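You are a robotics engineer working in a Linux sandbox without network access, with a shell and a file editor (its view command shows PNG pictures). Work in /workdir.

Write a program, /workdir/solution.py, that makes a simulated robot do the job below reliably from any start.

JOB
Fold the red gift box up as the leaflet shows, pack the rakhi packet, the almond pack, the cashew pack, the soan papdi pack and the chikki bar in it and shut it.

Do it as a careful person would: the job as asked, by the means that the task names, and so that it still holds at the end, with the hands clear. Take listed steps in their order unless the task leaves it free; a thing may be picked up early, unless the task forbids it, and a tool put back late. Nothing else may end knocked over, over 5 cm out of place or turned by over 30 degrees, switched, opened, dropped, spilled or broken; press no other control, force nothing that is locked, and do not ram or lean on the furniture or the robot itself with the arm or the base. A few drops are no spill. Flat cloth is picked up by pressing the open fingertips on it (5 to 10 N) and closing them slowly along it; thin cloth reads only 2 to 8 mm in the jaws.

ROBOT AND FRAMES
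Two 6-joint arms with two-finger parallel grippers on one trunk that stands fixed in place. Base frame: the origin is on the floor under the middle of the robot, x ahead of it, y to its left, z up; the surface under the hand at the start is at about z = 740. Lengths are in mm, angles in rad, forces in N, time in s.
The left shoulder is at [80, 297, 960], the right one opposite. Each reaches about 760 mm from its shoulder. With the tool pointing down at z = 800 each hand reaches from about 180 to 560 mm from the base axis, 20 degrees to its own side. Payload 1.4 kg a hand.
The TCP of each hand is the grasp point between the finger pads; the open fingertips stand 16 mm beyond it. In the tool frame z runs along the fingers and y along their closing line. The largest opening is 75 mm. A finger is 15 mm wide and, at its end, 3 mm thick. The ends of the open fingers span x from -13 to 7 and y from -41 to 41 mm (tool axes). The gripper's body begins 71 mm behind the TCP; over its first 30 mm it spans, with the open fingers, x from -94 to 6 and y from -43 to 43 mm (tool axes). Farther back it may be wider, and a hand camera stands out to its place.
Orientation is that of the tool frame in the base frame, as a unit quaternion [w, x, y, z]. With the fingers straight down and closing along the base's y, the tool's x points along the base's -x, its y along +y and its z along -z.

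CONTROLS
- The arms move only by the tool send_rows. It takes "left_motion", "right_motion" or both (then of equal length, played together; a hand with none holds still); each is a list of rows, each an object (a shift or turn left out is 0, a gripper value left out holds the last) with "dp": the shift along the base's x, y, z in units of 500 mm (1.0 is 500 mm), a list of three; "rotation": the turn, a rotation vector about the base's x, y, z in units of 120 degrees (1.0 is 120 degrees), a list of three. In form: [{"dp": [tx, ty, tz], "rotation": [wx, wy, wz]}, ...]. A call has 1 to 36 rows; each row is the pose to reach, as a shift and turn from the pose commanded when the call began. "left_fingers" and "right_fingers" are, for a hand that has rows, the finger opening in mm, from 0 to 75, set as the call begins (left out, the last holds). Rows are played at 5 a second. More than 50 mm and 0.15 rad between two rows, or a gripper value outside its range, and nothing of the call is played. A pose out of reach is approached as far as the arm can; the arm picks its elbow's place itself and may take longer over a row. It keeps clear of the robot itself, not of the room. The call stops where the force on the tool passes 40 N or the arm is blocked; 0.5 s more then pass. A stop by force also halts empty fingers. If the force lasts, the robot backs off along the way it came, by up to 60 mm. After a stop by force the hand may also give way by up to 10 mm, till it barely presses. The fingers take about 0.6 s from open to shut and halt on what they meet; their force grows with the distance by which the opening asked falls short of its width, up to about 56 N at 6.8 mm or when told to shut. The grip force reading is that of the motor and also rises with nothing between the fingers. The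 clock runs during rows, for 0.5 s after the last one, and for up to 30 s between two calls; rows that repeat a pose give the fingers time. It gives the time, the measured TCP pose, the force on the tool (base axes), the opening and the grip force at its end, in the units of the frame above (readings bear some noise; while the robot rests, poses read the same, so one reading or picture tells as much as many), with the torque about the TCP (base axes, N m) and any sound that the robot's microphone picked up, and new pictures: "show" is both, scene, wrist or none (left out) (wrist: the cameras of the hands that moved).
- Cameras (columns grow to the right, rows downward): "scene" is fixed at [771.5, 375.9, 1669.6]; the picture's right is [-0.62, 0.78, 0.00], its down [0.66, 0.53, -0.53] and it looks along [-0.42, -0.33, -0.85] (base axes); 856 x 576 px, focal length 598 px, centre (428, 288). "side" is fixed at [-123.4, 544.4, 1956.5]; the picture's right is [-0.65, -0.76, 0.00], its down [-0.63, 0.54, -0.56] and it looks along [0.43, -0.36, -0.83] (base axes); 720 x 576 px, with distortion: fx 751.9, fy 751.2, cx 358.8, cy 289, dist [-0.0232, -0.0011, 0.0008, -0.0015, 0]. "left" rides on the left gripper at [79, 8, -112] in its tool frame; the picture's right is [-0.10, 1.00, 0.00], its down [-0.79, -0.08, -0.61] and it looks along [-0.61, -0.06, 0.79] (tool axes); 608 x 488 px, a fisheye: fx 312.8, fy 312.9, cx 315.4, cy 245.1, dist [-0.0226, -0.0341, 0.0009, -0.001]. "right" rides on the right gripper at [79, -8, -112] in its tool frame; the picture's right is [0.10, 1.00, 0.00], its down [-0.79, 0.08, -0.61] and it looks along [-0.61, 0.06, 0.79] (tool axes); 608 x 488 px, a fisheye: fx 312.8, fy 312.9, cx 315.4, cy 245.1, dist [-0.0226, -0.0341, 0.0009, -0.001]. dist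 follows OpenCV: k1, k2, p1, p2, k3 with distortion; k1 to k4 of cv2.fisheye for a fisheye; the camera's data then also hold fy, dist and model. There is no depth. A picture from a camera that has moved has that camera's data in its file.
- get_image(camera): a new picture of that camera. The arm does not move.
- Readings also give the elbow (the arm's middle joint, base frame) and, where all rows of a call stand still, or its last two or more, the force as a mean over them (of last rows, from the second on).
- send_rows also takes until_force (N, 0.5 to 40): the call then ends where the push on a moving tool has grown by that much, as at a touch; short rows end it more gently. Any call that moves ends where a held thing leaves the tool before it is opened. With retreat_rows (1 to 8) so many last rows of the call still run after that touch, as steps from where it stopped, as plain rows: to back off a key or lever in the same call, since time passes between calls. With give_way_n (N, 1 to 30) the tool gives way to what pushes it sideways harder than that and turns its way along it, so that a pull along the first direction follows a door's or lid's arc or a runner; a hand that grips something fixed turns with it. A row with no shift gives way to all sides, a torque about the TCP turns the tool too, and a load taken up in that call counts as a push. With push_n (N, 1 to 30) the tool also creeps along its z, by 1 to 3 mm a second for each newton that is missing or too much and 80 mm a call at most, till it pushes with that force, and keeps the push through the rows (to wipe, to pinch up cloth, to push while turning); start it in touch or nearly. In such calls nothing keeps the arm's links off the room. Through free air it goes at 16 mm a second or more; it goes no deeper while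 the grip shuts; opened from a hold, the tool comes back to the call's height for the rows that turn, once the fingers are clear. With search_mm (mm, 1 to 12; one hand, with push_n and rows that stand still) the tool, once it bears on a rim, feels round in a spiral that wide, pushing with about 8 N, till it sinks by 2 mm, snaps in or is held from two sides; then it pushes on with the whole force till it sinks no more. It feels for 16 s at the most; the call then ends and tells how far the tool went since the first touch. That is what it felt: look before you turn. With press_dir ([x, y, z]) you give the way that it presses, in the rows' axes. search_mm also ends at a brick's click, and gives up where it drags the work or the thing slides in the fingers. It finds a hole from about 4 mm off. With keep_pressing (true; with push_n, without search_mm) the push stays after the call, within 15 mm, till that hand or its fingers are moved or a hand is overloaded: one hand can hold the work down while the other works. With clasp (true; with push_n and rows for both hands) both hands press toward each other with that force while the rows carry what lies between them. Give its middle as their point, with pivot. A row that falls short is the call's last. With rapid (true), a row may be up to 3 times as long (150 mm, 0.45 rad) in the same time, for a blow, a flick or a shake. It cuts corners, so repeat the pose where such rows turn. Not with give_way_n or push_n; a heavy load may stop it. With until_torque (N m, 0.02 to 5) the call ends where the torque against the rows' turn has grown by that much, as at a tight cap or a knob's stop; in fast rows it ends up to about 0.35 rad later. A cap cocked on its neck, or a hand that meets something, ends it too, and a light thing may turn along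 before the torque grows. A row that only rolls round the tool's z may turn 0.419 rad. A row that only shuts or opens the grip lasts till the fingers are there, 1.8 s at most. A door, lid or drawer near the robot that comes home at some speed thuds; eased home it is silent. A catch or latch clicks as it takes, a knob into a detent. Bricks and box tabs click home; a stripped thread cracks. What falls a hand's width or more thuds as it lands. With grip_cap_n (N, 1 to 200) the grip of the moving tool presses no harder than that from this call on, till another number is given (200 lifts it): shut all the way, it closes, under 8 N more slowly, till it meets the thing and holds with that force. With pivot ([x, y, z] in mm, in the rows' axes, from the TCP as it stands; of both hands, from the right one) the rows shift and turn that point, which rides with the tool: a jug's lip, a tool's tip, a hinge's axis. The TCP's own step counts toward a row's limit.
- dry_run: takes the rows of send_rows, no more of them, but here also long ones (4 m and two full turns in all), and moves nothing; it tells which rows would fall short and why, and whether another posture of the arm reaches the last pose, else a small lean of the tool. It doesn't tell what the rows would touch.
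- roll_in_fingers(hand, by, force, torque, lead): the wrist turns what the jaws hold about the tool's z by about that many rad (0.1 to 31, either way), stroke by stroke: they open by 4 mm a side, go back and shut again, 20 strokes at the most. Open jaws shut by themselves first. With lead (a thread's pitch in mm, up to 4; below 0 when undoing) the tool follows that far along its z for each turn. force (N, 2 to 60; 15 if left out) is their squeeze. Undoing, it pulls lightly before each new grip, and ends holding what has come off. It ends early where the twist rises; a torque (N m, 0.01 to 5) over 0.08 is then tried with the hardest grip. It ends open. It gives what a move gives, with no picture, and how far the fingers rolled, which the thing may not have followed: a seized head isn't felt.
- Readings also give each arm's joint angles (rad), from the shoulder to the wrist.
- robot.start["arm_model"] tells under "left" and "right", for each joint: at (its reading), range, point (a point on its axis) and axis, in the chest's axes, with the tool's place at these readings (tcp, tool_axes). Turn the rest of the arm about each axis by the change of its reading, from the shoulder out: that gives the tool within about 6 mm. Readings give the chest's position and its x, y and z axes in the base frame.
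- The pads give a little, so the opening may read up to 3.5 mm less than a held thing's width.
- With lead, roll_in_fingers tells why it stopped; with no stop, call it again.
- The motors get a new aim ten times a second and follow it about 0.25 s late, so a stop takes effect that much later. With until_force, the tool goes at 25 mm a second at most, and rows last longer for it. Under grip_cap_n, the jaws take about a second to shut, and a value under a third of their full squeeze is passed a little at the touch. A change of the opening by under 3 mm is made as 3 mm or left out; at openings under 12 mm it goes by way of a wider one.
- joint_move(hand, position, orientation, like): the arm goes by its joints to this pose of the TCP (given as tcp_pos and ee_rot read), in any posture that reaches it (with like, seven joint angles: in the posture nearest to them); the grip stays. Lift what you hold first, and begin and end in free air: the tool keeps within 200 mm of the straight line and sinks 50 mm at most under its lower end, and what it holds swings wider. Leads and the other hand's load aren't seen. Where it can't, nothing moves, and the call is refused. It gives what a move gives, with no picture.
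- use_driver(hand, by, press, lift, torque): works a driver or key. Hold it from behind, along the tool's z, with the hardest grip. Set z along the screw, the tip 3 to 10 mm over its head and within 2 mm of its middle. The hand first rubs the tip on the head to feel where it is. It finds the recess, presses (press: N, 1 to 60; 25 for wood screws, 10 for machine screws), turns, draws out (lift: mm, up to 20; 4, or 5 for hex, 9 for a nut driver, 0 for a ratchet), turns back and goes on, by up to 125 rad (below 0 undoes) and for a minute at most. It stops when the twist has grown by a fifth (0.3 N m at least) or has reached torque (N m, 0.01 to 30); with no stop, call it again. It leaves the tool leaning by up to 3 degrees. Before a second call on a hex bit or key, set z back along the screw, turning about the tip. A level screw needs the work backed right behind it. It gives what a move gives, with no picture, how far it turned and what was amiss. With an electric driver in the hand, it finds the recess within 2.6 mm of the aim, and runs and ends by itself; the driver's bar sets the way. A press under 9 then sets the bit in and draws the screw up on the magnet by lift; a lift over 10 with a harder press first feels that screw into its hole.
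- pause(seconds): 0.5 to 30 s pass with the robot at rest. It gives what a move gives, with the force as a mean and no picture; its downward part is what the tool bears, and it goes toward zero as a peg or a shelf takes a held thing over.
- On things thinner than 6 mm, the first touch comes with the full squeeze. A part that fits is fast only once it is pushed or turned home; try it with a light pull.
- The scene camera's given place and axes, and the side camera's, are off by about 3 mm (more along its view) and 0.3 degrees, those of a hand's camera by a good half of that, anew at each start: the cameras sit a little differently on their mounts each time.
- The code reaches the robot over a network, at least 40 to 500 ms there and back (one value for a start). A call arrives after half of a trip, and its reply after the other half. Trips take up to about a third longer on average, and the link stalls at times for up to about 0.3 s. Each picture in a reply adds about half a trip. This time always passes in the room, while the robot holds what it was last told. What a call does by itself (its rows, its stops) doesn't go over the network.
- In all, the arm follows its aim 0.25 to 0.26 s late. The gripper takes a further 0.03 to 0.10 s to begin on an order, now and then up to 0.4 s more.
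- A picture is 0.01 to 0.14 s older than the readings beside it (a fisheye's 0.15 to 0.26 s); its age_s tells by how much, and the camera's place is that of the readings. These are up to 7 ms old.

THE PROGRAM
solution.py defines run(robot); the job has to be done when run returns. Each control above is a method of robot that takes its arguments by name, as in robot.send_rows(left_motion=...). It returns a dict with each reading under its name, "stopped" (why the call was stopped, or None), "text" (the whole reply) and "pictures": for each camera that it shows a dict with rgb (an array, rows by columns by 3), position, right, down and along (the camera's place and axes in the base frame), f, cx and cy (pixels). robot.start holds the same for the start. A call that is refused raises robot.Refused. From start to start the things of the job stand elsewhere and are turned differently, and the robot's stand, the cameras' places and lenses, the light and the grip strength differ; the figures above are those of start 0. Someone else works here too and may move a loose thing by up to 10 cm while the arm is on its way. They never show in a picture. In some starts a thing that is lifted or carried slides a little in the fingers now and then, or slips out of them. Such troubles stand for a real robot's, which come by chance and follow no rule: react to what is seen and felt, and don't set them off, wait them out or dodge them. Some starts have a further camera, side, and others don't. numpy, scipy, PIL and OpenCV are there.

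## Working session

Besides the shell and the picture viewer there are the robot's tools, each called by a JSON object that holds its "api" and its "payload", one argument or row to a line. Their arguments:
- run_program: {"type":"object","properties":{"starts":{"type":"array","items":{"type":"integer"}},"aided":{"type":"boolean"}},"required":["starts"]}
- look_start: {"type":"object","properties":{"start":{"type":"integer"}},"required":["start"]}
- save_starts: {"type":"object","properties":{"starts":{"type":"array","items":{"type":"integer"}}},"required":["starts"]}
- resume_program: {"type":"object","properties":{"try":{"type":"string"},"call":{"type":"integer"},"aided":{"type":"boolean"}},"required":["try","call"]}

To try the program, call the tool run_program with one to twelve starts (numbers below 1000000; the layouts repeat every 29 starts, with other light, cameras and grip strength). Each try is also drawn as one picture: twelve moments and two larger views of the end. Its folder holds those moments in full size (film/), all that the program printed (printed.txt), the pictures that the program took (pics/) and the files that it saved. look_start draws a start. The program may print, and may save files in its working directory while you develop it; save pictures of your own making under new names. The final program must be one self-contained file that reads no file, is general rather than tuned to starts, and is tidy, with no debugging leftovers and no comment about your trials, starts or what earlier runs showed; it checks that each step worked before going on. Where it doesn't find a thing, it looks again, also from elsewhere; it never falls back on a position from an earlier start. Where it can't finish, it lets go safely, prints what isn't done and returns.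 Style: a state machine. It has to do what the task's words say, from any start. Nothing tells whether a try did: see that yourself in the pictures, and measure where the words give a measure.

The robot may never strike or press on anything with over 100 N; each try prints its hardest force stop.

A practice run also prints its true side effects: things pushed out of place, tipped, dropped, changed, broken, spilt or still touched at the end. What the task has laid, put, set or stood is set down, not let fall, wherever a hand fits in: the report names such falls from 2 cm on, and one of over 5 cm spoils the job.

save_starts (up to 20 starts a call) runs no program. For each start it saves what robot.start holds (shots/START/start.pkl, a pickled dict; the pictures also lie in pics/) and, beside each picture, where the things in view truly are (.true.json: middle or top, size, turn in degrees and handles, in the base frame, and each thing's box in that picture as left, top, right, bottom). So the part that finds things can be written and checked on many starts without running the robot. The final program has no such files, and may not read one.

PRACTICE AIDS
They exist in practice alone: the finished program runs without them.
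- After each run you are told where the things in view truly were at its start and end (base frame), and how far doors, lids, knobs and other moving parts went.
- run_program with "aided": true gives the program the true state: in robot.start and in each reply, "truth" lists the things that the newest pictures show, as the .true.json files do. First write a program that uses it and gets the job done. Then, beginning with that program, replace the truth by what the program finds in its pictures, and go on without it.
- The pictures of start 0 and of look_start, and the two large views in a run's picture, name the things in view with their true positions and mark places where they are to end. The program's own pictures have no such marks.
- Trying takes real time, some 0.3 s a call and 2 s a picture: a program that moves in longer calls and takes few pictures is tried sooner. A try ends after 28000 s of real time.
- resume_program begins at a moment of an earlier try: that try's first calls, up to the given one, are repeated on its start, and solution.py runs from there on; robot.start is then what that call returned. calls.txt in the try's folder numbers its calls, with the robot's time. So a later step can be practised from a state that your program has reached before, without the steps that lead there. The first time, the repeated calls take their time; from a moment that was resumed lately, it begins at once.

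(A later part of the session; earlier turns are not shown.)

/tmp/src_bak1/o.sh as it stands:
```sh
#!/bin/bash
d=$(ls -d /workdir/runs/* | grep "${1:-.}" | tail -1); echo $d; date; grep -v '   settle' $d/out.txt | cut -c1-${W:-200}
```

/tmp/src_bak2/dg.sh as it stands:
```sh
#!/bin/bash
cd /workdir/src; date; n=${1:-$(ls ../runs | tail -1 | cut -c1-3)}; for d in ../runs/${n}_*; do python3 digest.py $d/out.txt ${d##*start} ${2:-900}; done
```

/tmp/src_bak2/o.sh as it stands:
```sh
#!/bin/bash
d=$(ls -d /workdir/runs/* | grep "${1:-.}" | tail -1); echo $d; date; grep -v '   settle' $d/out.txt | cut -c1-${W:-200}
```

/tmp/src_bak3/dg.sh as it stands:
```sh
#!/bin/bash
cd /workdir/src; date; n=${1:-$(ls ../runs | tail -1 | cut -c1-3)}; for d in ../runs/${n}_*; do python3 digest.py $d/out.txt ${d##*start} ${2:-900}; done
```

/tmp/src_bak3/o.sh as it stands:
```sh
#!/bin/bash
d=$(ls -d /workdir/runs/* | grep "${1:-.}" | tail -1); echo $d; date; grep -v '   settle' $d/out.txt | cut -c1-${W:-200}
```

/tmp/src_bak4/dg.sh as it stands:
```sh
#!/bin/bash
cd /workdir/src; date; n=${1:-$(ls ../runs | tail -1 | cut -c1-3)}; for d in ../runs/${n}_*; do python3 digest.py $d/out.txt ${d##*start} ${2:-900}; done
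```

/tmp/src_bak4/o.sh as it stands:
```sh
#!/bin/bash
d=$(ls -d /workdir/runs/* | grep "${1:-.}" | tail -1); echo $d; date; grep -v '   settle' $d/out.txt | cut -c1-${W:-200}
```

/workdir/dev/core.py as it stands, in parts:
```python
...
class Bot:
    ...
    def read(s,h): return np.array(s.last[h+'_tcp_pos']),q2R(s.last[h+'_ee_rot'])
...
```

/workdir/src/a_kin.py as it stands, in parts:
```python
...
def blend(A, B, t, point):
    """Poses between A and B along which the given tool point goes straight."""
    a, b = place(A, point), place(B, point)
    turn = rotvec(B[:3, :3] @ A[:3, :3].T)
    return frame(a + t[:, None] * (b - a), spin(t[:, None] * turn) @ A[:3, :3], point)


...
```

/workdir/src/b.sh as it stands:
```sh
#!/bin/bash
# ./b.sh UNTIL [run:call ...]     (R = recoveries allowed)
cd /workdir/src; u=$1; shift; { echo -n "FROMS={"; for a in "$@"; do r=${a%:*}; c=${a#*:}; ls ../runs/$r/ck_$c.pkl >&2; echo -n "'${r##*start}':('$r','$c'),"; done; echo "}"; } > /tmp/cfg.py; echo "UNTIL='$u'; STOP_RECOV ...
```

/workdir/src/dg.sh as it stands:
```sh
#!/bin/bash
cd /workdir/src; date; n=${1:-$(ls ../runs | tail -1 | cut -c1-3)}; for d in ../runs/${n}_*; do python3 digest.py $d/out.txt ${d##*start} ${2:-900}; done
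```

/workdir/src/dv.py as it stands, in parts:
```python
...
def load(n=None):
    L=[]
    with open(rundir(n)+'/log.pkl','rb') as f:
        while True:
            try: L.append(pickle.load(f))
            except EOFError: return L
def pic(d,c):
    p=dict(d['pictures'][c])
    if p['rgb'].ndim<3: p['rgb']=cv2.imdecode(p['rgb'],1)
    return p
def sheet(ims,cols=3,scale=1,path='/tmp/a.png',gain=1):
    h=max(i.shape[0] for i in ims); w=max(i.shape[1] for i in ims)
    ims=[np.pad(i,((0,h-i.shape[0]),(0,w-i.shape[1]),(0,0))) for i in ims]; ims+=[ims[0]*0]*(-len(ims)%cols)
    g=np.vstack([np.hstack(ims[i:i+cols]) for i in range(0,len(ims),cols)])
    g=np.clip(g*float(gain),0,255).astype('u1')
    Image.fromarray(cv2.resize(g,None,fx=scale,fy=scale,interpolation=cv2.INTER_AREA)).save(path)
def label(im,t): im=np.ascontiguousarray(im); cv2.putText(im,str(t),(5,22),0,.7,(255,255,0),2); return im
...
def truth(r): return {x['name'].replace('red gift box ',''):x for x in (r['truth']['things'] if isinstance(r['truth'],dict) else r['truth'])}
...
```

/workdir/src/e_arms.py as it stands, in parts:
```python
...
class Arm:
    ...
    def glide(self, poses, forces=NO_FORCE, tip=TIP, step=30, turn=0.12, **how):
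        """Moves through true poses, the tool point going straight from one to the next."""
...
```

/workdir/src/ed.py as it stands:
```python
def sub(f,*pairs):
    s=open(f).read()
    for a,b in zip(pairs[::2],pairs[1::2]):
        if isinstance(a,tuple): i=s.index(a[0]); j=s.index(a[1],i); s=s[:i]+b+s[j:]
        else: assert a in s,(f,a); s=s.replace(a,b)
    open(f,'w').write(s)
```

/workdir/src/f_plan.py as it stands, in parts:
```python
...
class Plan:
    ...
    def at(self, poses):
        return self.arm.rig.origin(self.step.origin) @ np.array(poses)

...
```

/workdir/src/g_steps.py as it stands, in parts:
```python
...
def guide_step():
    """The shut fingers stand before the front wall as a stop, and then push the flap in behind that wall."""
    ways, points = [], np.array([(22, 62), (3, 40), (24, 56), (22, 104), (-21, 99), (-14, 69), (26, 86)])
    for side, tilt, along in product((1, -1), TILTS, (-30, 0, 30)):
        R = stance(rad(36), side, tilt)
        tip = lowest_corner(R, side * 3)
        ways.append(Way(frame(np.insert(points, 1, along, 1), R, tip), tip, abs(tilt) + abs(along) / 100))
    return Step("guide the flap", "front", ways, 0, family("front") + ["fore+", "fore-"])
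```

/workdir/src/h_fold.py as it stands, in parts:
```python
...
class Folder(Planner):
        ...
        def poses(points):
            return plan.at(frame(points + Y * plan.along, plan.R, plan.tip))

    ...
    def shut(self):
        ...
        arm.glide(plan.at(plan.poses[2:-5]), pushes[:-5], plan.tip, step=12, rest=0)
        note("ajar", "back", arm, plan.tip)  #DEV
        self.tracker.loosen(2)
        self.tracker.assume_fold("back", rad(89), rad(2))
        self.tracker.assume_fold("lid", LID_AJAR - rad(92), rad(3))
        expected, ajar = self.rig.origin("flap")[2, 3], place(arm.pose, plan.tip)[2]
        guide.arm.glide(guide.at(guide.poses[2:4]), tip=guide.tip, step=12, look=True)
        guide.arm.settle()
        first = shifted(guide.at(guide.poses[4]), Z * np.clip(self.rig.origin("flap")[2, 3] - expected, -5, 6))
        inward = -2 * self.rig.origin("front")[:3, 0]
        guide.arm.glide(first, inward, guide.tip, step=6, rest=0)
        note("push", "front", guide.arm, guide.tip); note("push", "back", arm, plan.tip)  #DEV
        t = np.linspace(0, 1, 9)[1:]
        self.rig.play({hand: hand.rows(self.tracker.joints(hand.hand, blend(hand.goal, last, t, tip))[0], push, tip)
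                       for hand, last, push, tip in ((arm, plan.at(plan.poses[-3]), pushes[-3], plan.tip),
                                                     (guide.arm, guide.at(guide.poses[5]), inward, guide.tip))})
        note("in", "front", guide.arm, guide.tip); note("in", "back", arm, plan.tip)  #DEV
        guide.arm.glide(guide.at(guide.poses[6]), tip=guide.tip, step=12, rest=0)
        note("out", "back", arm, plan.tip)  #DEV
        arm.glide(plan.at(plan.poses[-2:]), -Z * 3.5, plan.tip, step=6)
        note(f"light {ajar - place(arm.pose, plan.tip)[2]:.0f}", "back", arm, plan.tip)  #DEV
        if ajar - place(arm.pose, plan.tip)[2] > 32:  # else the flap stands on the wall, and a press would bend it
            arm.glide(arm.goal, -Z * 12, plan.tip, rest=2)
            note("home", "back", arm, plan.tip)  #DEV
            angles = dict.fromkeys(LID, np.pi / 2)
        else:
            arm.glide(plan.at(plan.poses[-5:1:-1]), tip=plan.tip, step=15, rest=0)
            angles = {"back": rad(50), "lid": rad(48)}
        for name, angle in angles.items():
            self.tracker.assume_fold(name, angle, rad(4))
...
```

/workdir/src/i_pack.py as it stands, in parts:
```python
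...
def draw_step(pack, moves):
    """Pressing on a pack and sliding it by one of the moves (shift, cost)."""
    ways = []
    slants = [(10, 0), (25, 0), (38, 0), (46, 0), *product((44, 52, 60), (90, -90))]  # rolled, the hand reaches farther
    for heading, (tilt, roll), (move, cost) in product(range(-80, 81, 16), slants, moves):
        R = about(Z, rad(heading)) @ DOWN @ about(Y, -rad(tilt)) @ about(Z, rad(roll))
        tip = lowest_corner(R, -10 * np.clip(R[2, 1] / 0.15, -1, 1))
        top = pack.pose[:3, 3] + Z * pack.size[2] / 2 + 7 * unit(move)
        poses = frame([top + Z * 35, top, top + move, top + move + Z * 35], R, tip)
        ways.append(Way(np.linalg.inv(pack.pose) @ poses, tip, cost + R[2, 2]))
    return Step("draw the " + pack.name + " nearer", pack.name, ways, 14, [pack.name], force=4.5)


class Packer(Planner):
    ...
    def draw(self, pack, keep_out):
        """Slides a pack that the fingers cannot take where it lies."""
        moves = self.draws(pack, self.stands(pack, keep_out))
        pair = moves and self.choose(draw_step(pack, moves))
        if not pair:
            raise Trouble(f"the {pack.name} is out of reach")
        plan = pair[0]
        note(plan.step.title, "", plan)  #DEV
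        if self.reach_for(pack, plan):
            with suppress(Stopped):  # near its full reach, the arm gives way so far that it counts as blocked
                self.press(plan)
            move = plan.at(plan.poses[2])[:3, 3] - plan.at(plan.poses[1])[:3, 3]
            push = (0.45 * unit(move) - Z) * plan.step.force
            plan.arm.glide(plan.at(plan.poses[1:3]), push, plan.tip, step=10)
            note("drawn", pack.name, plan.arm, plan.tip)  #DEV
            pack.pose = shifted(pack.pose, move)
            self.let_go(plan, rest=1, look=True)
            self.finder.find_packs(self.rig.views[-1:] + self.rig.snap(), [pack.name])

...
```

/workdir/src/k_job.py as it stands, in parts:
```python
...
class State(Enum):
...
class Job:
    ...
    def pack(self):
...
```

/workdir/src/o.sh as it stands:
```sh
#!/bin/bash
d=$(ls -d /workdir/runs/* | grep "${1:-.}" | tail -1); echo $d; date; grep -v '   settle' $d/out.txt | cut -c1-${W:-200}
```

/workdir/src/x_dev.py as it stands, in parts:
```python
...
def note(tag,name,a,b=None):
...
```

```bash
cd /workdir/src; ./dg.sh 061 700; cd ../runs; grep -n "rakhi\|RAKHI\|STOP\|TROUBLE" 061_start33/out.txt | cut -c1-190 | head -50
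```

```text
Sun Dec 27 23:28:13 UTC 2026
33 ^Cl slide slide pI pW+ pS+! fS+ dragl pS- fS- EARS sS- sS+ fFr tuck dragl fW+ pW- fW- pF fF fB drawRl! drawRl! drawRl! drawRl! drawRl! drawRl! drawRl! drawRl! ^Al ^Cl ^Sl [HEARD r 4 (left held thing left the tool; the co] [STOP r 4 (left held thing left the tool; the com] [TROUBLE r 4 (left held thing left the tool; the ] ^Sl drawKr drawKr ^Kr shut OK 969
45 ^Sl slide pI pW+ pW+ pS+ fS+ dragl pS- fS- EARS sS- sS+ fFr tuck dragl dragl fW+ fW+ pW- fW- fW- fW- pF fF fB ^Rl ^Al ^Al ^Cl ^Cl ^Cl ^Sl ^Kr shut OK 1048
47 ^Rl slide ^Al pI pW+ pS+ fS+ dragl pS- fS- [STOP r 4 (right F 40 N (the readings are from af] [TROUBLE r 4 (right F 40 N (the readings are from] fS- EARS sS- sS+ fFr tuck dragl fW+ pW- fW- pF fF fB ^Rl ^Al ^Cl drawSl ^Sl ^Kr shut OK 910
50 ^Cl ^Sl ^Cl ^Cl slide pI pW+ pS+ [STOP None ["left hand out of reach, approached a] fS+ pS- fS- EARS sS- sS+ fFr tuck dragl fW+ pW- fW- pF fF fB ^Rl ^Al ^Cl ^Sl ^Kr shut OK 905
51 ^Kr slide pI pW+ pS+ ^Kr [TROUBLE the chikki bar is not where it was] fS+ dragl pS- fS- EARS sS- sS+ fFr tuck dragl fW+ pW- fW- pF fF fB ^Rl ^Al ^Al ^Cl ^Sl drawKr ^Kr shut OK 934
52 ^Kr ^Rl slide slide pI pW+ pS+ fS+ dragl pS- fS- EARS sS- sS+ fFr tuck dragl fW+ pW- [STOP r 6 (right arm was blocked (hand on somethi] fW- pF fF fB ^Rl [STOP None ['left hand out of reach, approached a] [STOP None ['left hand out of reach, approached a] [STOP None ['left hand out of reach, approached a] [STOP None ['left hand out of reach, approached a] ^Al [STOP None ['left hand out of reach, approached a] [STOP None ['left hand out of reach, approached a] [STOP None ['left hand out of reach, approached a] [STOP None ['left hand out of reach, approached a] [STOP r 12 (left F 40 N (the readings are from af] [TROUBLE r 12 (left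 F 40 N (the readings are from] ^Cl drawCl ^Cl drawCl dragl dragl
53 ^Kr ^Al slide slide pI pW+ pS+ fS+ dragl pS- fS- EARS sS- sS+ fFr tuck dragl fW+ pW- fW- pF fF fB ^Rl ^Al ^Cl ^Sl ^Kr shut OK 841
54 ^Al ^Sl ^Rl slide slide pI pW+ pS+ fS+ dragl pS- pS- pS- fS- EARS sS- sS+ fFr tuck dragl fW+ pW- fW- pF fF fB ^Rl ^Al drawCl ^Cl ^Sl ^Kr shut shut [TROUBLE the carton does not lie as expected] shut [TROUBLE the carton does not lie as expected] shut [TROUBLE the carton does not lie as expected] [GIVE UP could not shut the lid] END SHUT t 1053.1
55 ^Sl slide slide pI pW+ pS+ fS+ pS- fS- EARS sS- sS+ FRONT dragl fW+ pW- fW- pF fF fB ^Rl ^Al ^Al ^Cl ^Sl ^Kr ^Kr shut shut OK 994
56 ^Kr slide pI pW+ pS+ fS+ dragl pS- fS- EARS sS- sS+ fFr tuck [HEARD r 3 (left held thing left the tool; the co] [STOP r 3 (left held thing left the tool; the com] [HEARD r 2 (left held thing left the tool; the co] [STOP r 2 (left held thing left the tool; the com] [HEARD r 3 (left held thing left the tool; the co] [STOP r 3 (left held thing left the tool; the com] click sFr click dragl fW+ pW- fW- pF fF fB ^Rl ^Al ^Cl ^Sl ^Sl [STOP None ["left hand out of reach, approached a] ^Kr shut OK 952
5:8 find_pack rakhi packet [766.7 239.1 748.5] 0.74 0.55
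341:311 t=651 DRAW THE RAKHI PACKET NEARER  left score -4.40 at [-356. -196.   35.] z [0.76, -0.22, -0.62] x [0.3, 1.0, -0.0] 
343:312   confirm rakhi packet [3.8 2.5 1.5] 0.45
346:314   confirm rakhi packet [3.8 2.5 1.5] 0.45
355:321 find_pack rakhi packet [756.5 245.1 750. ] 0.77 0.52
357:321 t=667 DRAW THE RAKHI PACKET NEARER  left score -4.20 at [-346. -202.   36.] z [0.76, -0.22, -0.62] x [0.3, 1.0, -0.0] 
359:322   confirm rakhi packet [-0.8 -1.5  1.5] 0.44
362:324   confirm rakhi packet [-0.8 -1.5  1.5] 0.44
363:324 find_pack rakhi packet [754.2 244.8 749.2] 0.42 0.37
372:332 find_pack rakhi packet [758.  245.1 749.2] 0.77 0.51
374:332 t=682 DRAW THE RAKHI PACKET NEARER  left score -4.23 at [-348. -202.   35.] z [0.76, -0.22, -0.62] x [0.3, 1.0, -0.0] 
376:333   confirm rakhi packet [-1.3 -1.9  1.5] 0.46
379:335   confirm rakhi packet [-1.3 -1.9  1.5] 0.46
388:343 find_pack rakhi packet [758.6 243.8 749.2] 0.78 0.52
390:343 t=696 DRAW THE RAKHI PACKET NEARER  left score -4.25 at [-348. -200.   35.] z [0.76, -0.22, -0.62] x [0.3, 1.0, -0.0] 
392:344   confirm rakhi packet [-0.6 -1.3  0. ] 0.49
395:346   confirm rakhi packet [-0.6 -1.3  0. ] 0.49
404:353 find_pack rakhi packet [758.8 244.9 749.8] 0.77 0.51
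406:353 t=709 DRAW THE RAKHI PACKET NEARER  left score -4.24 at [-349. -201.   36.] z [0.76, -0.22, -0.62] x [0.3, 1.0, -0.0] 
408:354   confirm rakhi packet [-3.4  0.8  1.5] 0.44
411:356   confirm rakhi packet [-3.4  0.8  1.5] 0.44
412:356 find_pack rakhi packet [758.8 242.3 748.5] 0.42 0.4
421:363 find_pack rakhi packet [759.1 244.9 749.8] 0.78 0.51
423:363 t=723 DRAW THE RAKHI PACKET NEARER  left score -4.25 at [-349. -201.   36.] z [0.76, -0.22, -0.62] x [0.3, 1.0, -0.0] 
425:364   confirm rakhi packet [ 0.  -2.7  0. ] 0.48
428:366   confirm rakhi packet [ 0.  -2.7  0. ] 0.48
436:372 find_pack rakhi packet [760.2 243.8 749.2] 0.77 0.52
438:372 t=735 DRAW THE RAKHI PACKET NEARER  left score -4.27 at [-350. -200.   35.] z [0.76, -0.22, -0.62] x [0.3, 1.0, -0.0] 
440:373   confirm rakhi packet [-1.2 -1.3  0.8] 0.45
443:375   confirm rakhi packet [-1.2 -1.3  0.8] 0.45
451:381 find_pack rakhi packet [761.  244.9 749.8] 0.77 0.5
453:381 t=748 DRAW THE RAKHI PACKET NEARER  left score -4.27 at [-351. -201.   36.] z [0.76, -0.22, -0.62] x [0.3, 1.0, -0.0] 
455:382   confirm rakhi packet [-0.8 -2.7  0.8] 0.47
458:384   confirm rakhi packet [-0.8 -2.7  0.8] 0.47
466:390 find_pack rakhi packet [762.5 244.2 749. ] 0.77 0.51
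513:426 STOP stopped in row 4 (left hand): the held thing left the tool; the commanded pose is now the measured one []
515:426 TROUBLE stopped in row 4 (left hand): the held thing left the tool; the commanded pose is now the measured one
527:439 find_pack rakhi packet [761.4 242.1 747.8] 0.66 0.48
626:511 END WITHDRAW t 969.1 {'find the box': 1, 'look': 2, 'move the cashew pack aside': 1, 'slide the carton within reach': 0, 'pry up the inner': 1, 'pry up the wing+': 1, 'pry up the sid
```

```bash
cd /workdir/runs; n=$(grep -n "SHUT THE LID" 061_start54/out.txt | head -1 | cut -d: -f1); tail -n +$((n-1)) 061_start54/out.txt | grep -v settle | cut -c1-200 | head -48
```

```text
443 CK PACK [386.  46.] -178 front=88 top=89 inner=90 back=19 flap=78 side+=89 fore+=90 aft+=90 wing+=93 side-=89 fore-=90 aft-=86 wing-=95
443 t=919 SHUT THE LID  right score 1.84 at [ -0. 317.  59.] z [-0.02, 0.64, -0.77] x [-1.0, -0.0, 0.0] | left score 1.92 at [  -0. -101.   53.] z [0.02, -0.59, -0.81] x [-1.0, -0.0, 0.0] gap 55
445 see left 153/163  [ 0.6 -4.4] -0.0 top=89/80 inner=90/99
446 see left 151/163  [ 0.6 -4.4] -0.0 top=89/80 inner=90/99
449   stop [ 2.9 -2.7 40.8] aim [ 3. -0. 40.] w 0.0 g 39.4 F [ 1. -0.  0.] tr 5 0.02 front=90 top=80 inner=99 side+=90 fore+=90 side-=89 [385.0, 50.0, 741.0] -178.0 
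452   ajar [-99.9  -0.4  97.4] aim [-97.2  -0.   98.2] w 0.0 g 37.4 F [ 0. -0.  2.] tr 14 0.04 back=90 lid=65 flap=79 wing+=94 wing-=96 [385.0, 51.0, 741.0] -178.0 
453 see left 25/42 LOW [ 1.1 -5.3] 0.3 top=89/80 inner=90/99
455   push [-22.9   2.2 108. ] aim [-21.  -0. 105.] w 0.0 g 39.7 F [2. 1. 1.] tr 10 0.03 front=90 top=80 inner=99 fore+=90 [385.0, 51.0, 741.0] -178.0 
455   push [-98.6  -0.5  96.1] aim [-97.1  -0.4  98.2] w 0.0 g 37.8 F [ 1. -1.  2.] tr 13 0.03 back=86 lid=71 flap=91 wing+=94 wing-=96 [385.0, 51.0, 741.0] -178.0 
456   in [-19.1  -1.3  85. ] aim [-14.  -0.  69.] w 0.0 g 39.0 F [3. 1. 6.] tr 14 0.02 front=90 top=80 inner=99 fore+=90 [385.0, 45.0, 741.0] -178.0 
456   in [-97.7  -2.4  81.8] aim [-104.    -0.    78.7] w 0.0 g 37.8 F [ 5. -3.  5.] tr 19 0.02 back=86 lid=78 flap=80 wing+=94 wing-=96 [385.0, 45.0, 741.0] -178.0 
457   out [-102.8   -2.4   74.1] aim [-104.    -0.    78.7] w 0.0 g 37.9 F [ 2. -2.  2.] tr 11 0.02 back=90 lid=79 flap=72 wing+=94 wing-=96 [385.0, 45.0, 741.0] -178.0 
458   light 38 [-103.6   -2.1   59.7] aim [-107.1   -0.    54.4] w 0.0 g 37.7 F [ 2. -1.  7.] tr 32 0.07 back=90 lid=86 flap=38 wing+=94 wing-=96 [385.0, 45.0, 741.0] -178.0 
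459   home [-102.2   -2.4   53.8] aim [-107.1   -0.    54.4] w 0.0 g 37.2 F [ 1. -1. 16.] tr 79 0.22 back=90 lid=88 flap=12 wing+=94 wing-=96 [385.0, 45.0, 741.0] -178.0 
460 see right 19/54 LOW [1.1 0.7] 0.3 top=89/80 inner=90/99 back=90/85 lid=90/68 flap=90/40 wing+=90/94 wing-=90/96
460   free [-107.2   -2.7  112.4] aim [-107.1   -0.   114.4] w 0.0 g 37.6 F [ 1. -0. -0.] tr 9 0.02 back=85 lid=68 flap=40 wing+=94 wing-=96 [385.0, 45.0, 741.0] -178.0 
463 see scene 17/22  [0.8 0.1] 0.2 top=89/80 inner=90/99 back=90/50 lid=90/51 flap=90/40 wing+=90/94
464 see side 47/54  [ 0.3 -3.3] 0.1 top=89/80 inner=90/99 back=90/50 lid=89/51 flap=90/40 wing+=90/94 wing-=90/96
465 see left 52/58  [ 0.2 -3.3] 0.1 top=89/80 inner=90/99 back=90/50 lid=89/51 flap=90/40 wing+=90/94
466 see scene 17/21  [ 0.3 -3.3] 0.0 top=89/80 inner=90/99 back=90/50 lid=89/51 flap=90/40 wing+=90/94
467 see side 47/54  [ 0.3 -3.5] 0.0 top=89/80 inner=90/99 back=90/50 lid=89/51 flap=90/40 wing+=90/94
467   scan back 90 -> back=60 lid=40 1.036
467   scan lid 40 -> lid=40 0.0
467   scan flap 90 -> flap=55 0.036
467   scan back 60 -> back=60 0.0
467   scan lid 40 -> lid=40 0.0
467   scan flap 90 -> flap=55 0.036
467 CK SHUT [385.  41.] -178 front=88 top=88 inner=90 back=51 lid=49 flap=94 side+=88 fore+=90 aft+=90 wing+=91 side-=89 fore-=90 aft-=86 wing-=93
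467 t=962 SHUT THE LID  right score 1.93 at [ -0. 131. 175.] z [-0.02, 0.47, -0.88] x [-1.0, -0.0, 0.0] | left score 1.92 at [  -0. -101.   53.] z [0.02, -0.59, -0.81] x [-1.0, -0.0, 0.0] gap 49
469 see right 13/67 LOW [ 0.4 -3.8] -0.1 top=88/80 inner=90/99 flap=94/40
470 see scene 5/10 LOW [ 0.4 -3.8] -0.1 top=88/80 inner=90/99 flap=94/40
471 see side 87/96  [ 0.4 -3.8] -0.1 top=88/80 inner=90/99 flap=95/40
471 TROUBLE the carton does not lie as expected
471 CK SHUT [385.  41.] -178 front=88 top=88 inner=90 back=51 lid=50 flap=95 side+=88 fore+=90 aft+=90 wing+=91 side-=89 fore-=90 aft-=86 wing-=93
475 see left 52/79 LOW [-0.6 -5.1] -0.3 top=88/80 inner=90/99 flap=96/40
476 see left 81/95  [ 0.1 -3.4] -0.0 top=88/80 inner=90/99 flap=97/40 wing-=92/96
477 see left 97/101  [ 0.1 -3.7] 0.0 flap=98/40
478 see right 19/41 LOW [ 0.1 -3.7] 0.0 top=88/80 flap=98/40
479 see right 2/35 LOW [ 0.1 -3.7] 0.0 top=88/80 flap=98/40
480 see right 2/14 LOW [ 0.1 -3.7] 0.0 top=88/80 inner=90/99 flap=98/40
481 see scene 0/0  [ 0.1 -3.7] 0.0 top=88/80 inner=90/99 flap=98/40
482 see side 103/109  [ 0.5 -3.4] -0.0 top=88/80 inner=90/99 flap=100/40
482   scan back 51 -> back=60 lid=40 0.034
482   scan lid 49 -> lid=49 0.0
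482   scan back 51 -> back=60 lid=40 0.034
482   scan lid 49 -> lid=49 0.0
482 CK SHUT [385.  42.] -178 front=88 top=88 inner=90 back=51 lid=49 flap=100 side+=88 fore+=90 aft+=89 wing+=93 side-=89 fore-=90 aft-=86 wing-=93
482 t=987 SHUT THE LID  right score 1.94 at [ -0. 131. 175.] z [-0.02, 0.47, -0.88] x [-1.0, -0.0, 0.0] | left score 1.91 at [  -0. -101.   53.] z [0.02, -0.59, -0.81] x [-1.0, -0.0, 0.0] gap 49
```

```bash
cd /workdir/src; cat > /tmp/q.py <<'E'
import glob,re
for f in sorted(glob.glob('/workdir/runs/0[56]*/out.txt')):
    L=open(f).read().split('\n')
    for i,l in enumerate(L):
        if '   ajar ' in l:
            S=[x for x in L[i:i+22] if 'settle' not in x]
            def g(tag,k=0):
                r=[x for x in S if f'   {tag} ' in x or (tag=='light' and '   light' in x)]; return r[k] if len(r)>k else ''
            def pos(x): 
                m=re.findall(r'\[([^\]]*)\]',x); return [[float(v) for v in a.replace(',',' ').split()] for a in m]
            def an(x): return '/'.join((re.search(k+r'=(-?\d+)',x) or [0,'-'])[1] for k in('back','lid','flap'))
            try:
                see=[x for x in S if ' see ' in x][0].split()
                a,p,q=pos(g('ajar')),pos(g('push')),pos(g('in'))
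                print(f[14:25],'ajar z%.0f'%a[0][2],an(g('ajar')),see[3],'| push x%.0f z%.0f aim%.0f'%(p[0][0],p[0][2],p[1][2]),an(g('push',1)),'| in x%.0f z%.0f'%(q[0][0],q[0][2]),an(g('in',1)),'dy%.0f'%(q[3][1]-a[3][1]),'| out',an(g('out')),g('light').split()[2] if g('light') else '',an(g('light')),an(g('free')))
            except Exception as e: print(f,e)
E
python3 /tmp/q.py | tail -32
```

```text
053_start29 ajar z95 90/66/74 24/34 | push x-19 z84 aim83 88/70/102 | in x-15 z67 87/84/94 dy-2 | out 87/84/92  -/-/- 88/92/88
054_start34 ajar z98 90/64/80 30/44 | push x-18 z91 aim85 90/65/102 | in x-16 z70 87/81/99 dy-1 | out 87/81/93  -/-/- 88/91/88
056_start30 ajar z99 90/63/78 31/43 | push x-20 z89 aim86 90/63/101 | in x-17 z69 87/80/98 dy0 | out 87/80/93  -/-/- 88/92/87
056_start31 ajar z96 -/63/74 27/39 | push x-18 z89 aim89 -/64/100 | in x-15 z67 -/79/95 dy-1 | out 87/79/93  -/-/- 88/94/86
056_start36 ajar z99 90/61/78 30/40 | push x-13 z86 aim91 90/61/95 | in x-11 z62 90/69/99 dy0 | out 90/71/76  -/-/- 84/66/53
/workdir/runs/056_start36/out.txt list index out of range
056_start40 ajar z98 90/63/76 19/40 | push x-15 z81 aim85 90/63/97 | in x-12 z61 90/70/98 dy0 | out 90/73/75  -/-/- 84/67/38
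/workdir/runs/056_start40/out.txt list index out of range
056_start43 ajar z99 90/63/79 30/45 | push x-20 z94 aim90 89/66/102 | in x-16 z68 87/81/97 dy-1 | out 87/81/93  -/-/- 88/92/88
056_start49 ajar z97 90/64/78 27/44 | push x-19 z90 aim86 90/66/101 | in x-17 z68 87/82/98 dy1 | out 87/82/93  -/-/- 88/92/88
058_start36 ajar z99 90/62/78 35/46 | push x-24 z101 aim97 89/65/105 | in x-18 z73 86/80/99 dy-2 | out 86/80/93 49 89/93/87 88/92/88
059_start32 ajar z98 90/64/77 30/43 | push x-22 z96 aim94 88/67/101 | in x-17 z70 87/82/96 dy0 | out 87/82/93 48 88/94/86 88/93/87
059_start35 ajar z99 90/63/80 32/45 | push x-24 z100 aim98 90/64/104 | in x-18 z71 87/81/101 dy0 | out 87/81/93 49 88/94/86 88/93/87
059_start39 ajar z98 90/63/78 35/56 | push x-22 z99 aim96 89/65/105 | in x-16 z70 87/82/97 dy-1 | out 87/82/93 49 88/94/86 88/94/86
/workdir/runs/059_start42/out.txt list index out of range
059_start42 ajar z97 90/66/81 37/59 | push x-23 z97 aim94 88/68/100 | in x-19 z72 87/81/97 dy-3 | out 87/81/93 49 89/93/87 88/91/88
059_start44 ajar z98 90/64/80 30/42 | push x-24 z96 aim95 88/68/109 | in x-18 z69 86/80/106 dy0 | out 86/80/92 49 88/94/86 88/92/88
059_start46 ajar z97 90/62/80 30/47 | push x-24 z101 aim97 89/65/104 | in x-17 z74 86/80/101 dy0 | out 87/80/93 48 88/94/85 88/93/87
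059_start48 ajar z99 90/63/79 32/47 | push x-23 z100 aim97 89/65/106 | in x-18 z71 86/80/103 dy-1 | out 86/80/93 50 89/93/87 88/93/87
060_start38 ajar z98 90/64/79 29/44 | push x-23 z99 aim95 88/67/105 | in x-18 z71 86/81/101 dy-2 | out 87/81/92 50 89/94/86 88/92/87
061_start33 ajar z97 90/64/77 37/59 | push x-22 z100 aim95 87/68/100 | in x-16 z73 87/82/92 dy-3 | out 87/82/92 48 89/94/87 88/93/87
061_start45 ajar z98 90/63/79 26/36 | push x-23 z101 aim96 88/66/99 | in x-18 z74 87/82/93 dy-3 | out 87/82/93 49 89/94/86 88/93/87
061_start47 ajar z96 90/65/79 28/42 | push x-23 z100 aim94 85/72/97 | in x-17 z73 87/83/92 dy-4 | out 87/83/92 46 89/94/86 88/93/87
061_start50 ajar z100 90/61/75 36/49 | push x-23 z97 aim97 90/63/104 | in x-16 z68 86/80/98 dy0 | out 86/80/93 52 88/94/86 88/93/87
061_start51 ajar z99 90/63/79 33/43 | push x-24 z98 aim96 89/65/105 | in x-17 z71 86/80/99 dy-1 | out 86/80/93 50 88/94/86 88/94/86
061_start52 ajar z99 90/63/77 28/39 | push x-24 z102 aim98 88/66/101 | in x-17 z72 87/81/94 dy-2 | out 87/81/93 52 88/94/86 88/94/86
061_start53 ajar z99 90/62/77 33/47 | push x-22 z103 aim98 89/65/105 | in x-17 z72 86/80/101 dy-2 | out 87/80/93 50 89/94/86 88/93/87
061_start54 ajar z97 90/65/79 25/42 | push x-23 z108 aim105 86/71/91 | in x-19 z85 86/78/80 dy-6 | out 90/79/72 38 90/86/38 85/68/40
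061_start55 ajar z97 90/64/78 34/46 | push x-24 z100 aim94 85/71/99 | in x-18 z74 86/78/90 dy-5 | out 87/78/91 19 90/74/95 50/44/-
061_start55 ajar z100 85/68/79 33/47 | push x-23 z96 aim94 85/71/103 | in x-16 z70 87/82/98 dy-4 | out 87/82/92 52 88/94/85 88/94/86
061_start56 ajar z96 90/64/77 35/48 | push x-23 z97 aim94 86/70/102 | in x-18 z71 86/79/103 dy-1 | out 86/79/92 49 88/94/86 88/94/86
```

```bash
cd /workdir/runs; awk '$1>=311 && $1<=332' 061_start33/out.txt | grep -v " see " | cut -c1-210 | head -20; awk '$1>=420 && $1<=445' 061_start33/out.txt | grep -v " see \|settle\|scan" | cut -c1-210 | head -24; cd ../src; cat > /tmp/q.py <<'E'
from dv import *
L=load('61_33'); ims=[]
for d in L:
    if 312<=d['n']<=321:
        print(d['n'],d['left_tcp_pos'],d['left_contact_force'],d['left_joint angles'],truth(d).get('rakhi packet',{}).get('centre'))
        for c in d['pictures']: ims.append(label(pic(d,c)['rgb'],f"{d['n']} {c}"))
sheet(ims[:6],3,.6)
E
./pp /tmp/q.py
```

```text
311   scan back 17 -> back=15 0.006
311 CK BACK [400.  41.] -179 front=89 top=89 inner=90 back=17 flap=78 side+=89 fore+=90 aft+=88 wing+=93 side-=88 fore-=89 aft-=86 wing-=94
311 t=651 DRAW THE RAKHI PACKET NEARER  left score -4.40 at [-356. -196.   35.] z [0.76, -0.22, -0.62] x [0.3, 1.0, -0.0] 
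312   confirm rakhi packet [3.8 2.5 1.5] 0.45
314   confirm rakhi packet [3.8 2.5 1.5] 0.45
314   seen [-0.5 11.3 44.2] aim [-2.6 10.  42. ] w 14.5 g 0.1 F [-1.  7.  2.] tr 6 0.01  [400.0, 44.0, 741.0] -179.0 err [2.5 0.6 2. ] -0 tilt 0
315    settle left [-1.  -0.3  2.5] [ 0.  -0.7  0.9 -0.4 -0.2  0.2]
316    settle left [0.2 1.  0.6] [ 0.   0.1 -0.4  0.4  0.3 -0.3]
317   press left 4.5 [ 1.9 -0.1  5.4]
318   drawn [  9.6 135.1 -12.4] aim [ 13.  126.3   8.5] w 14.0 g 0.1 F [-1. -4.  2.] tr 47 0.15  [400.0, 44.0, 741.0] -179.0 err [13.5 -3.4  2. ] 1 tilt 0
321 find_pack rakhi packet [756.5 245.1 750. ] 0.77 0.52
321 CK PACK [401.  41.] -179 front=88 top=89 inner=90 back=17 flap=78 side+=89 fore+=90 aft+=88 wing+=92 side-=88 fore-=89 aft-=86 wing-=94
321 t=667 DRAW THE RAKHI PACKET NEARER  left score -4.20 at [-346. -202.   36.] z [0.76, -0.22, -0.62] x [0.3, 1.0, -0.0] 
322   confirm rakhi packet [-0.8 -1.5  1.5] 0.44
324   confirm rakhi packet [-0.8 -1.5  1.5] 0.44
324 find_pack rakhi packet [754.2 244.8 749.2] 0.42 0.37
324   seen [ 1.4  5.  45. ] aim [ 1.1  5.  44.3] w 14.5 g 0.1 F [-0.  5.  1.] tr 7 0.01  [400.0, 44.0, 741.0] -179.0 err [-2.8 -0.2  1.2] -4 tilt 0
325    settle left [ 1.3 -1.9 -0.6] [-0.1  0.4 -0.6  0.1 -0.1  0. ]
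326    settle left [-3.  -0.7 -7.2] [-0.   0.4  0.4 -0.  -0.1  0. ]
328   press left 4.5 [ 1.1 -1.   5.4]
424   grip [ -5.4  -0.7 -10.7] aim [-2.5 -0.  -6.5] w 54.5 g 14.1 F [-0.  2.  1.] tr 8 0.01  [400.0, 44.0, 741.0] -179.0 err [ 2.4 -1.2 -0.5] -0 tilt 0
426 HEARD stopped in row 4 (left hand): the held thing left the tool; the commanded pose is now the measured one
426 STOP stopped in row 4 (left hand): the held thing left the tool; the commanded pose is now the measured one []
426   trail [[314.27, 0.55]]
426 TROUBLE stopped in row 4 (left hand): the held thing left the tool; the commanded pose is now the measured one
426 CK PACK [400.  42.] -179 front=87 top=89 inner=90 back=18 lid=-2 flap=77 side+=90 fore+=90 aft+=90 wing+=90 side-=87 fore-=89 aft-=87 wing-=94
430 resync left [-1.  -0.7 -2.5]
434 resync right [ 0.1 -0.2 -0. ]
439 find_pack rakhi packet [761.4 242.1 747.8] 0.66 0.48
439 find_pack soan papdi pack [622.  398.3 749. ] 0.53 0.55
439 find_pack chikki bar [ 557.8 -395.1  748.5] 0.67 0.55
439 CK PACK [400.  42.] -179 front=86 top=89 inner=90 back=17 lid=-2 flap=77 side+=90 fore+=90 aft+=88 wing+=93 side-=88 fore-=89 aft-=85 wing-=94
439 t=845 PICK UP THE SOAN PAPDI PACK  left score 1.33 at [-224. -349.   19.] z [0.37, 0.37, -0.85] x [-0.6, -0.6, -0.5] 
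439 t=845 SET DOWN THE SOAN PAPDI PACK  left score 1.38 at [-33. -19.  43.] z [0.53, 0.01, -0.85] x [-0.8, -0.0, -0.5] 
440   confirm soan papdi pack [0.6 1.9 0.8] 0.54
440   seen [-1.3 -4.  37.6] aim [-4.3 -0.9 32.8] w 74.8 g 0.1 F [-6.  4.  0.] tr 10 0.01  [400.0, 44.0, 741.0] -179.0 err [ 1.6  1.2 -0.2] 1 tilt 0
444   grip [ -4.3   2.4 -10.4] aim [-2.5 -0.  -6.5] w 54.5 g 15.8 F [-1.  1.  0.] tr 9 0.02  [400.0, 44.0, 741.0] -179.0 err [ 3.6 -1.8 -0.2] -0 tilt 0
312 [751.3, 240.8, 812.2] [-7.1, 1.2, 2.1] [0.126, 1.203, 0.0, 0.99, 0.061, 1.477, -1.691] [768.0, 241.0, 748.0]
313 [751.3, 240.8, 812.2] [-7.1, 1.2, 2.1] [0.126, 1.203, 0.0, 0.99, 0.061, 1.477, -1.691] [768.0, 241.0, 748.0]
314 [751.3, 240.8, 812.2] [-7.1, 1.2, 2.1] [0.126, 1.203, 0.0, 0.99, 0.061, 1.477, -1.691] [768.0, 241.0, 748.0]
315 [754.8, 240.6, 814.0] [-3.9, -0.6, 1.3] [0.124, 1.216, 0.0, 0.953, 0.082, 1.473, -1.695] [768.0, 241.0, 748.0]
316 [756.0, 241.8, 812.2] [-4.8, 0.4, 1.6] [0.124, 1.23, 0.0, 0.929, 0.099, 1.478, -1.686] [768.0, 241.0, 748.0]
317 [753.0, 241.1, 772.6] [1.9, -0.1, 5.4] [0.124, 1.307, 0.0, 0.923, 0.04, 1.475, -1.684] [768.0, 241.0, 748.0]
318 [635.3, 282.2, 755.5] [3.5, -2.2, 2.1] [0.063, 0.946, 0.0, 1.768, -0.398, 1.422, -1.735] [757.0, 245.0, 748.0]
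319 [645.7, 281.2, 832.5] [-0.1, 0.6, -0.3] [0.063, 0.768, 0.0, 1.763, -0.265, 1.422, -1.737] [757.0, 245.0, 748.0]
320 [645.7, 281.2, 832.5] [-0.1, 0.6, -0.3] [0.063, 0.768, 0.0, 1.763, -0.265, 1.422, -1.737] [757.0, 245.0, 748.0]
321 [645.7, 281.2, 832.5] [-0.1, 0.6, -0.3] [0.063, 0.768, 0.0, 1.763, -0.265, 1.422, -1.737] [757.0, 245.0, 748.0]
```

View /tmp/a.png

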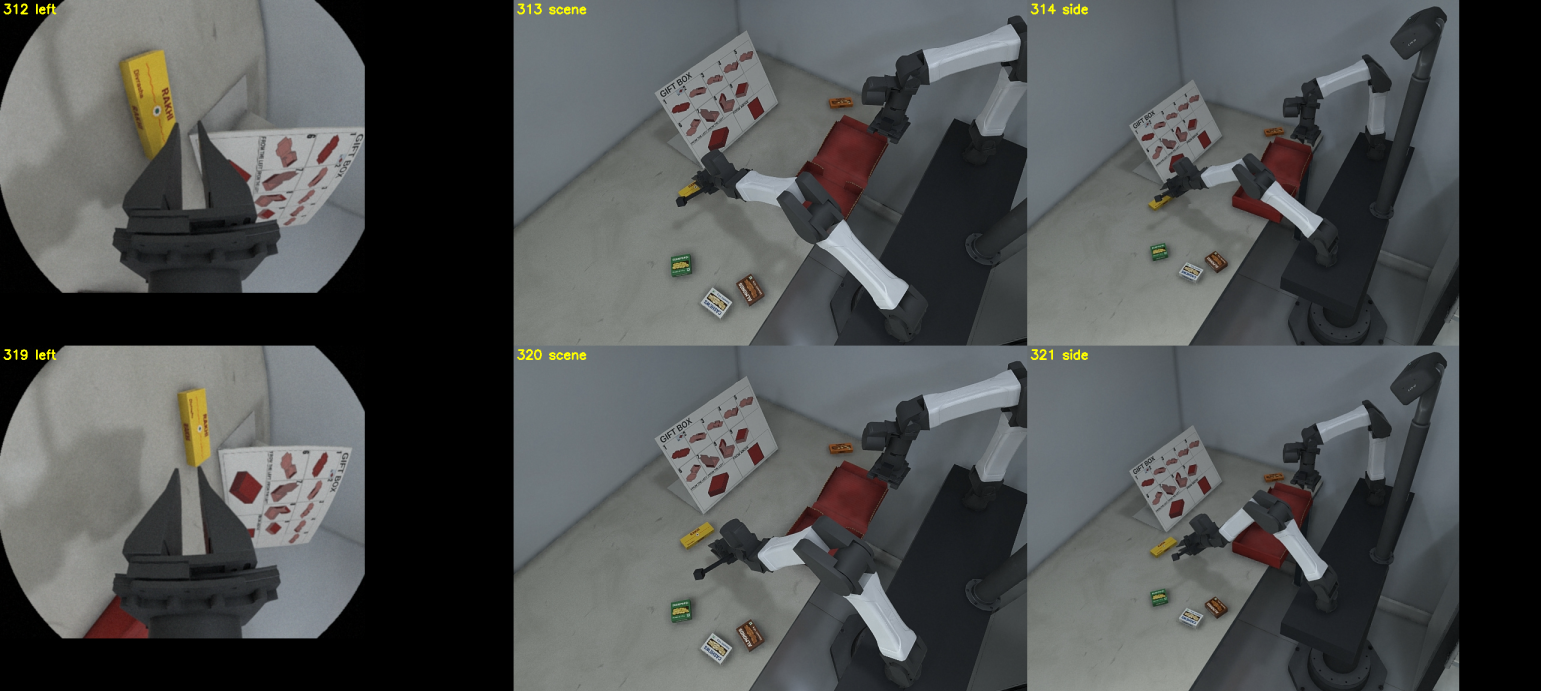

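```bash
cd /workdir/src; cat > /tmp/e.py <<'E'
from ed import sub
sub('i_pack.py','''            plan.arm.glide(plan.at(plan.poses[1:3]), push, plan.tip, step=10)
''','''            plan.arm.glide(plan.at(plan.poses[1]), push, plan.tip, step=10, rest=0); note("pushing", pack.name, plan.arm, plan.tip)  #DEV
            for t in (0.1, 0.2, 0.35, 0.6):  #DEV
                plan.arm.glide(blend(*plan.at(plan.poses[1:3]), np.array([t]), plan.tip), push, plan.tip, step=10, rest=0); note("part", pack.name, plan.arm, plan.tip)  #DEV
            plan.arm.glide(plan.at(plan.poses[2]), push, plan.tip, step=10)
''','''            move = plan.at(plan.poses[2])''','''            note("pressed", pack.name, plan.arm, plan.tip)  #DEV
            move = plan.at(plan.poses[2])''','force=4.5)','force=6.5)')
sub('g_steps.py','(22, 104), (-21, 99), (-14, 69)','(22, 104), (-21, 95), (-14, 69)')
sub('h_fold.py','expected, -5, 6)','expected, -8, 0)','[2] > 32:','[2] > 43:')
E
./pp /tmp/e.py; cat > /tmp/x.py <<'E'
_p=passing
def passing(job,state):
    if job.tries['pack rakhi packet']>=2 and state is State.CLEAR: return State.WITHDRAW
    return _p(job,state)
E
X=/tmp/x.py ./b.sh END 061_start33:311
```

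```text
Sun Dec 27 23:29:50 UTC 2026../runs/061_start33/ck_311.pkl
```

{"api": "resume_program", "payload": {
  "try": "061_start33",
  "call": 311,
  "aided": true
}}

```text
start 33: the program ran to its end; ended at 734 s after 44 calls; force stops 0; side effects: none; picture: runs/062_start33/film.png
truly, at the start (base frame, mm): red gift box middle [511.0, 121.0, 741.0], turned -166.0 degrees; rakhi packet middle [768.0, 241.0, 748.0], turned -104.0 degrees; red gift box inside top [512.0, 120.0, 743.0], turned -166.0 degrees; almond pack middle [418.0, 408.0, 750.0], turned -21.0 degrees; cashew pack middle [494.0, 289.0, 753.0], turned -11.0 degrees; soan papdi pack middle [623.0, 465.0, 750.0], turned -134.0 degrees; chikki bar middle [558.0, -393.0, 748.0], turned -139.0 degrees; red gift box right back ear middle [414.0, -18.0, 741.0], turned to 0.0 degrees (shut 90.0, open 0.0); red gift box right side middle [387.0, 91.0, 741.0], turned to -0.0 degrees (shut 90.0, open 0.0); red gift box right lid wing middle [451.0, -125.0, 741.0], turned to 0.0 degrees (shut 90.0, open 0.0); red gift box right front ear middle [360.0, 200.0, 742.0], turned to -0.0 degrees (shut 90.0, open 0.0); red gift box back wall middle [538.0, 12.0, 741.0], turned to 0.0 degrees (shut 90.0, open 0.0); red gift box lid middle [564.0, -93.0, 741.0], turned to 0.0 degrees (shut 90.0, open 0.0); red gift box front wall middle [484.0, 231.0, 741.0], turned to -0.0 degrees (shut 90.0, open 0.0); red gift box lid flap middle [589.0, -194.0, 741.0], turned to 0.0 degrees (shut 90.0, open 0.0); red gift box wall top middle [477.0, 260.0, 741.0], turned to 0.0 degrees (shut 90.0, open 0.0)
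truly, at the end (base frame, mm): red gift box middle [400.0, 44.0, 741.0], turned -179.0 degrees; rakhi packet middle [768.0, 242.0, 748.0], turned -104.0 degrees; red gift box inside top [400.0, 43.0, 743.0], turned -179.0 degrees; almond pack middle [418.0, 408.0, 750.0], turned -21.0 degrees; cashew pack middle [471.0, 489.0, 750.0], turned 0.0 degrees; soan papdi pack middle [623.0, 465.0, 750.0], turned -134.0 degrees; chikki bar middle [558.0, -393.0, 748.0], turned -139.0 degrees; red gift box lid flap middle [405.0, -248.0, 824.0], turned to 77.2 degrees (shut 90.0, open 0.0); red gift box right lid wing middle [308.0, -171.0, 800.0], turned to 93.1 degrees (shut 90.0, open 0.0); red gift box lid middle [404.0, -171.0, 780.0], turned to -1.4 degrees (shut 90.0, open 0.0); red gift box wall top middle [399.0, 128.0, 795.0], turned to 80.1 degrees (shut 90.0, open 0.0); red gift box front wall middle [399.0, 131.0, 768.0], turned to 89.5 degrees (shut 90.0, open 0.0); red gift box left lid wing middle [499.0, -167.0, 800.0], turned to 94.8 degrees (shut 90.0, open 0.0); red gift box inner wall middle [399.0, 124.0, 770.0], turned to 99.0 degrees (shut 90.0, open 0.0); red gift box right back ear middle [329.0, -41.0, 768.0], turned to 88.7 degrees (shut 90.0, open 0.0); red gift box back wall middle [402.0, -68.0, 749.0], turned to 17.3 degrees (shut 90.0, open 0.0)
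truly, parts that move: red gift box right back ear turns from 90 (shut) to 0 (open) degrees: 0 at the start, -78.8 to 171.8 on the way, 88.7 at the end; red gift box right side turns from 90 (shut) to 0 (open) degrees: -0 at the start, -0 to 161.4 on the way, 89.5 at the end; red gift box right lid wing turns from 90 (shut) to 0 (open) degrees: 0 at the start, 0 to 172 on the way, 93.1 at the end; red gift box right front ear turns from 90 (shut) to 0 (open) degrees: -0 at the start, -78.3 to 172 on the way, 89.6 at the end; red gift box back wall turns from 90 (shut) to 0 (open) degrees: 0 at the start, -4.2 to 17.3 on the way, 17.3 at the end; red gift box lid turns from 90 (shut) to 0 (open) degrees: 0 at the start, -1.4 to 6.3 on the way, -1.4 at the end; red gift box front wall turns from 90 (shut) to 0 (open) degrees: -0 at the start, -0.3 to 90.6 on the way, 89.5 at the end; red gift box lid flap turns from 90 (shut) to 0 (open) degrees: 0 at the start, 0 to 151.8 on the way, 77.2 at the end
Trouble: stopped in row 4 (left hand): the arm was blocked (hand on something outside); the commanded pose is now the measured one
Trouble: stopped in row 4 (left hand): the arm was blocked (hand on something outside); the commanded pose is now the measured one
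Not done: shutting the lid, packing the rakhi packet, packing the almond pack, packing the cashew pack, packing the soan papdi pack, packing the chikki bar
```

```bash
cd /workdir/src; W=215 ./o.sh start33 | grep -v " see " | sed 's/\[400.0, 44.0, 741.0\] -179.0//' | head -36
```

```text
/workdir/runs/062_start33
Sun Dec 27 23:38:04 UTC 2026
311 CK BACK [400.  41.] -179 front=89 top=89 inner=90 back=17 flap=78 side+=89 fore+=90 aft+=88 wing+=93 side-=88 fore-=89 aft-=86 wing-=94
311 t=651 DRAW THE RAKHI PACKET NEARER  left score -4.63 at [-356. -196.   35.] z [0.76, -0.22, -0.62] x [0.3, 1.0, -0.0] 
312   confirm rakhi packet [2.1 5.3 0.5] 0.46
314   confirm rakhi packet [2.1 5.3 0.5] 0.46
314   seen [-3.2 11.6 42.5] aim [-5.1  7.6 43. ] w 14.5 g 0.2 F [-1.  4.  1.] tr 6 0.01   err [0.8 3.4 1. ] -1 tilt 0
318 STOP stopped in row 6 (left hand): the arm was blocked (hand on something outside); the commanded pose is now the measured one []
318   trail [[111.87, 0.28]]
318   pressed [-0.8  2.7 12.1] aim [-0.8  2.7 12.1] w 14.5 g 0.0 F [ 0. -0.  0.] tr 0 0.00   err [-0.2  3.4  1. ] -1 tilt 0
319 STOP stopped in row 4 (left hand): the arm was blocked (hand on something outside); the commanded pose is now the measured one []
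319   trail [[131.08, 0.34]]
319 TROUBLE stopped in row 4 (left hand): the arm was blocked (hand on something outside); the commanded pose is now the measured one
319 CK PACK [401.  41.] -179 front=88 top=89 inner=90 back=17 flap=78 side+=89 fore+=90 aft+=88 wing+=93 side-=88 fore-=89 aft-=86 wing-=94
323 resync left [ -6.6   1.5 -16.5]
327 resync right [ 0.  -0.1 -0. ]
332 find_pack rakhi packet [768.5 239.7 747.8] 0.66 0.48
332 find_pack soan papdi pack [625.  464.3 749. ] 0.56 0.54
332 find_pack chikki bar [ 557.8 -395.1  747.8] 0.66 0.54
332 find_pack almond pack [418.8 406.6 749. ] 0.59 0.59
332 find_pack cashew pack [471.8 487.4 749.5] 0.63 0.57
332 CK PACK [400.  42.] -179 front=88 top=90 inner=90 back=17 flap=77 side+=89 fore+=90 aft+=87 wing+=93 side-=88 fore-=89 aft-=84 wing-=94
332 t=687 DRAW THE RAKHI PACKET NEARER  left score -4.80 at [-359. -196.   34.] z [0.76, -0.22, -0.62] x [0.3, 1.0, -0.0] 
333   confirm rakhi packet [0.  1.3 2. ] 0.45
335   confirm rakhi packet [0.  1.3 2. ] 0.45
335   seen [ 0.3  7.9 48.2] aim [-0.7  6.6 41.5] w 14.5 g 0.2 F [0. 4. 0.] tr 12 0.02   err [ 0.5 -1.   1.8] -1 tilt 0
339 STOP stopped in row 6 (left hand): the arm was blocked (hand on something outside); the commanded pose is now the measured one []
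339   trail [[115.67, 0.28]]
339   pressed [0.5 6.4 9.6] aim [0.5 6.4 9.6] w 14.5 g 0.1 F [-0. -0. -0.] tr 0 0.00   err [-0.5  0.   1.8] -1 tilt 0
340 STOP stopped in row 4 (left hand): the arm was blocked (hand on something outside); the commanded pose is now the measured one []
340   trail [[129.41, 0.35]]
340 TROUBLE stopped in row 4 (left hand): the arm was blocked (hand on something outside); the commanded pose is now the measured one
340 CK PACK [400.  42.] -179 front=88 top=89 inner=90 back=17 flap=77 side+=89 fore+=90 aft+=87 wing+=93 side-=88 fore-=89 aft-=84 wing-=94
344 resync left [ -6.9   0.9 -15.5]
348 resync right [ 0.1 -0.1  0.1]
353 find_pack rakhi packet [768.8 239.7 747.8] 0.71 0.52
```

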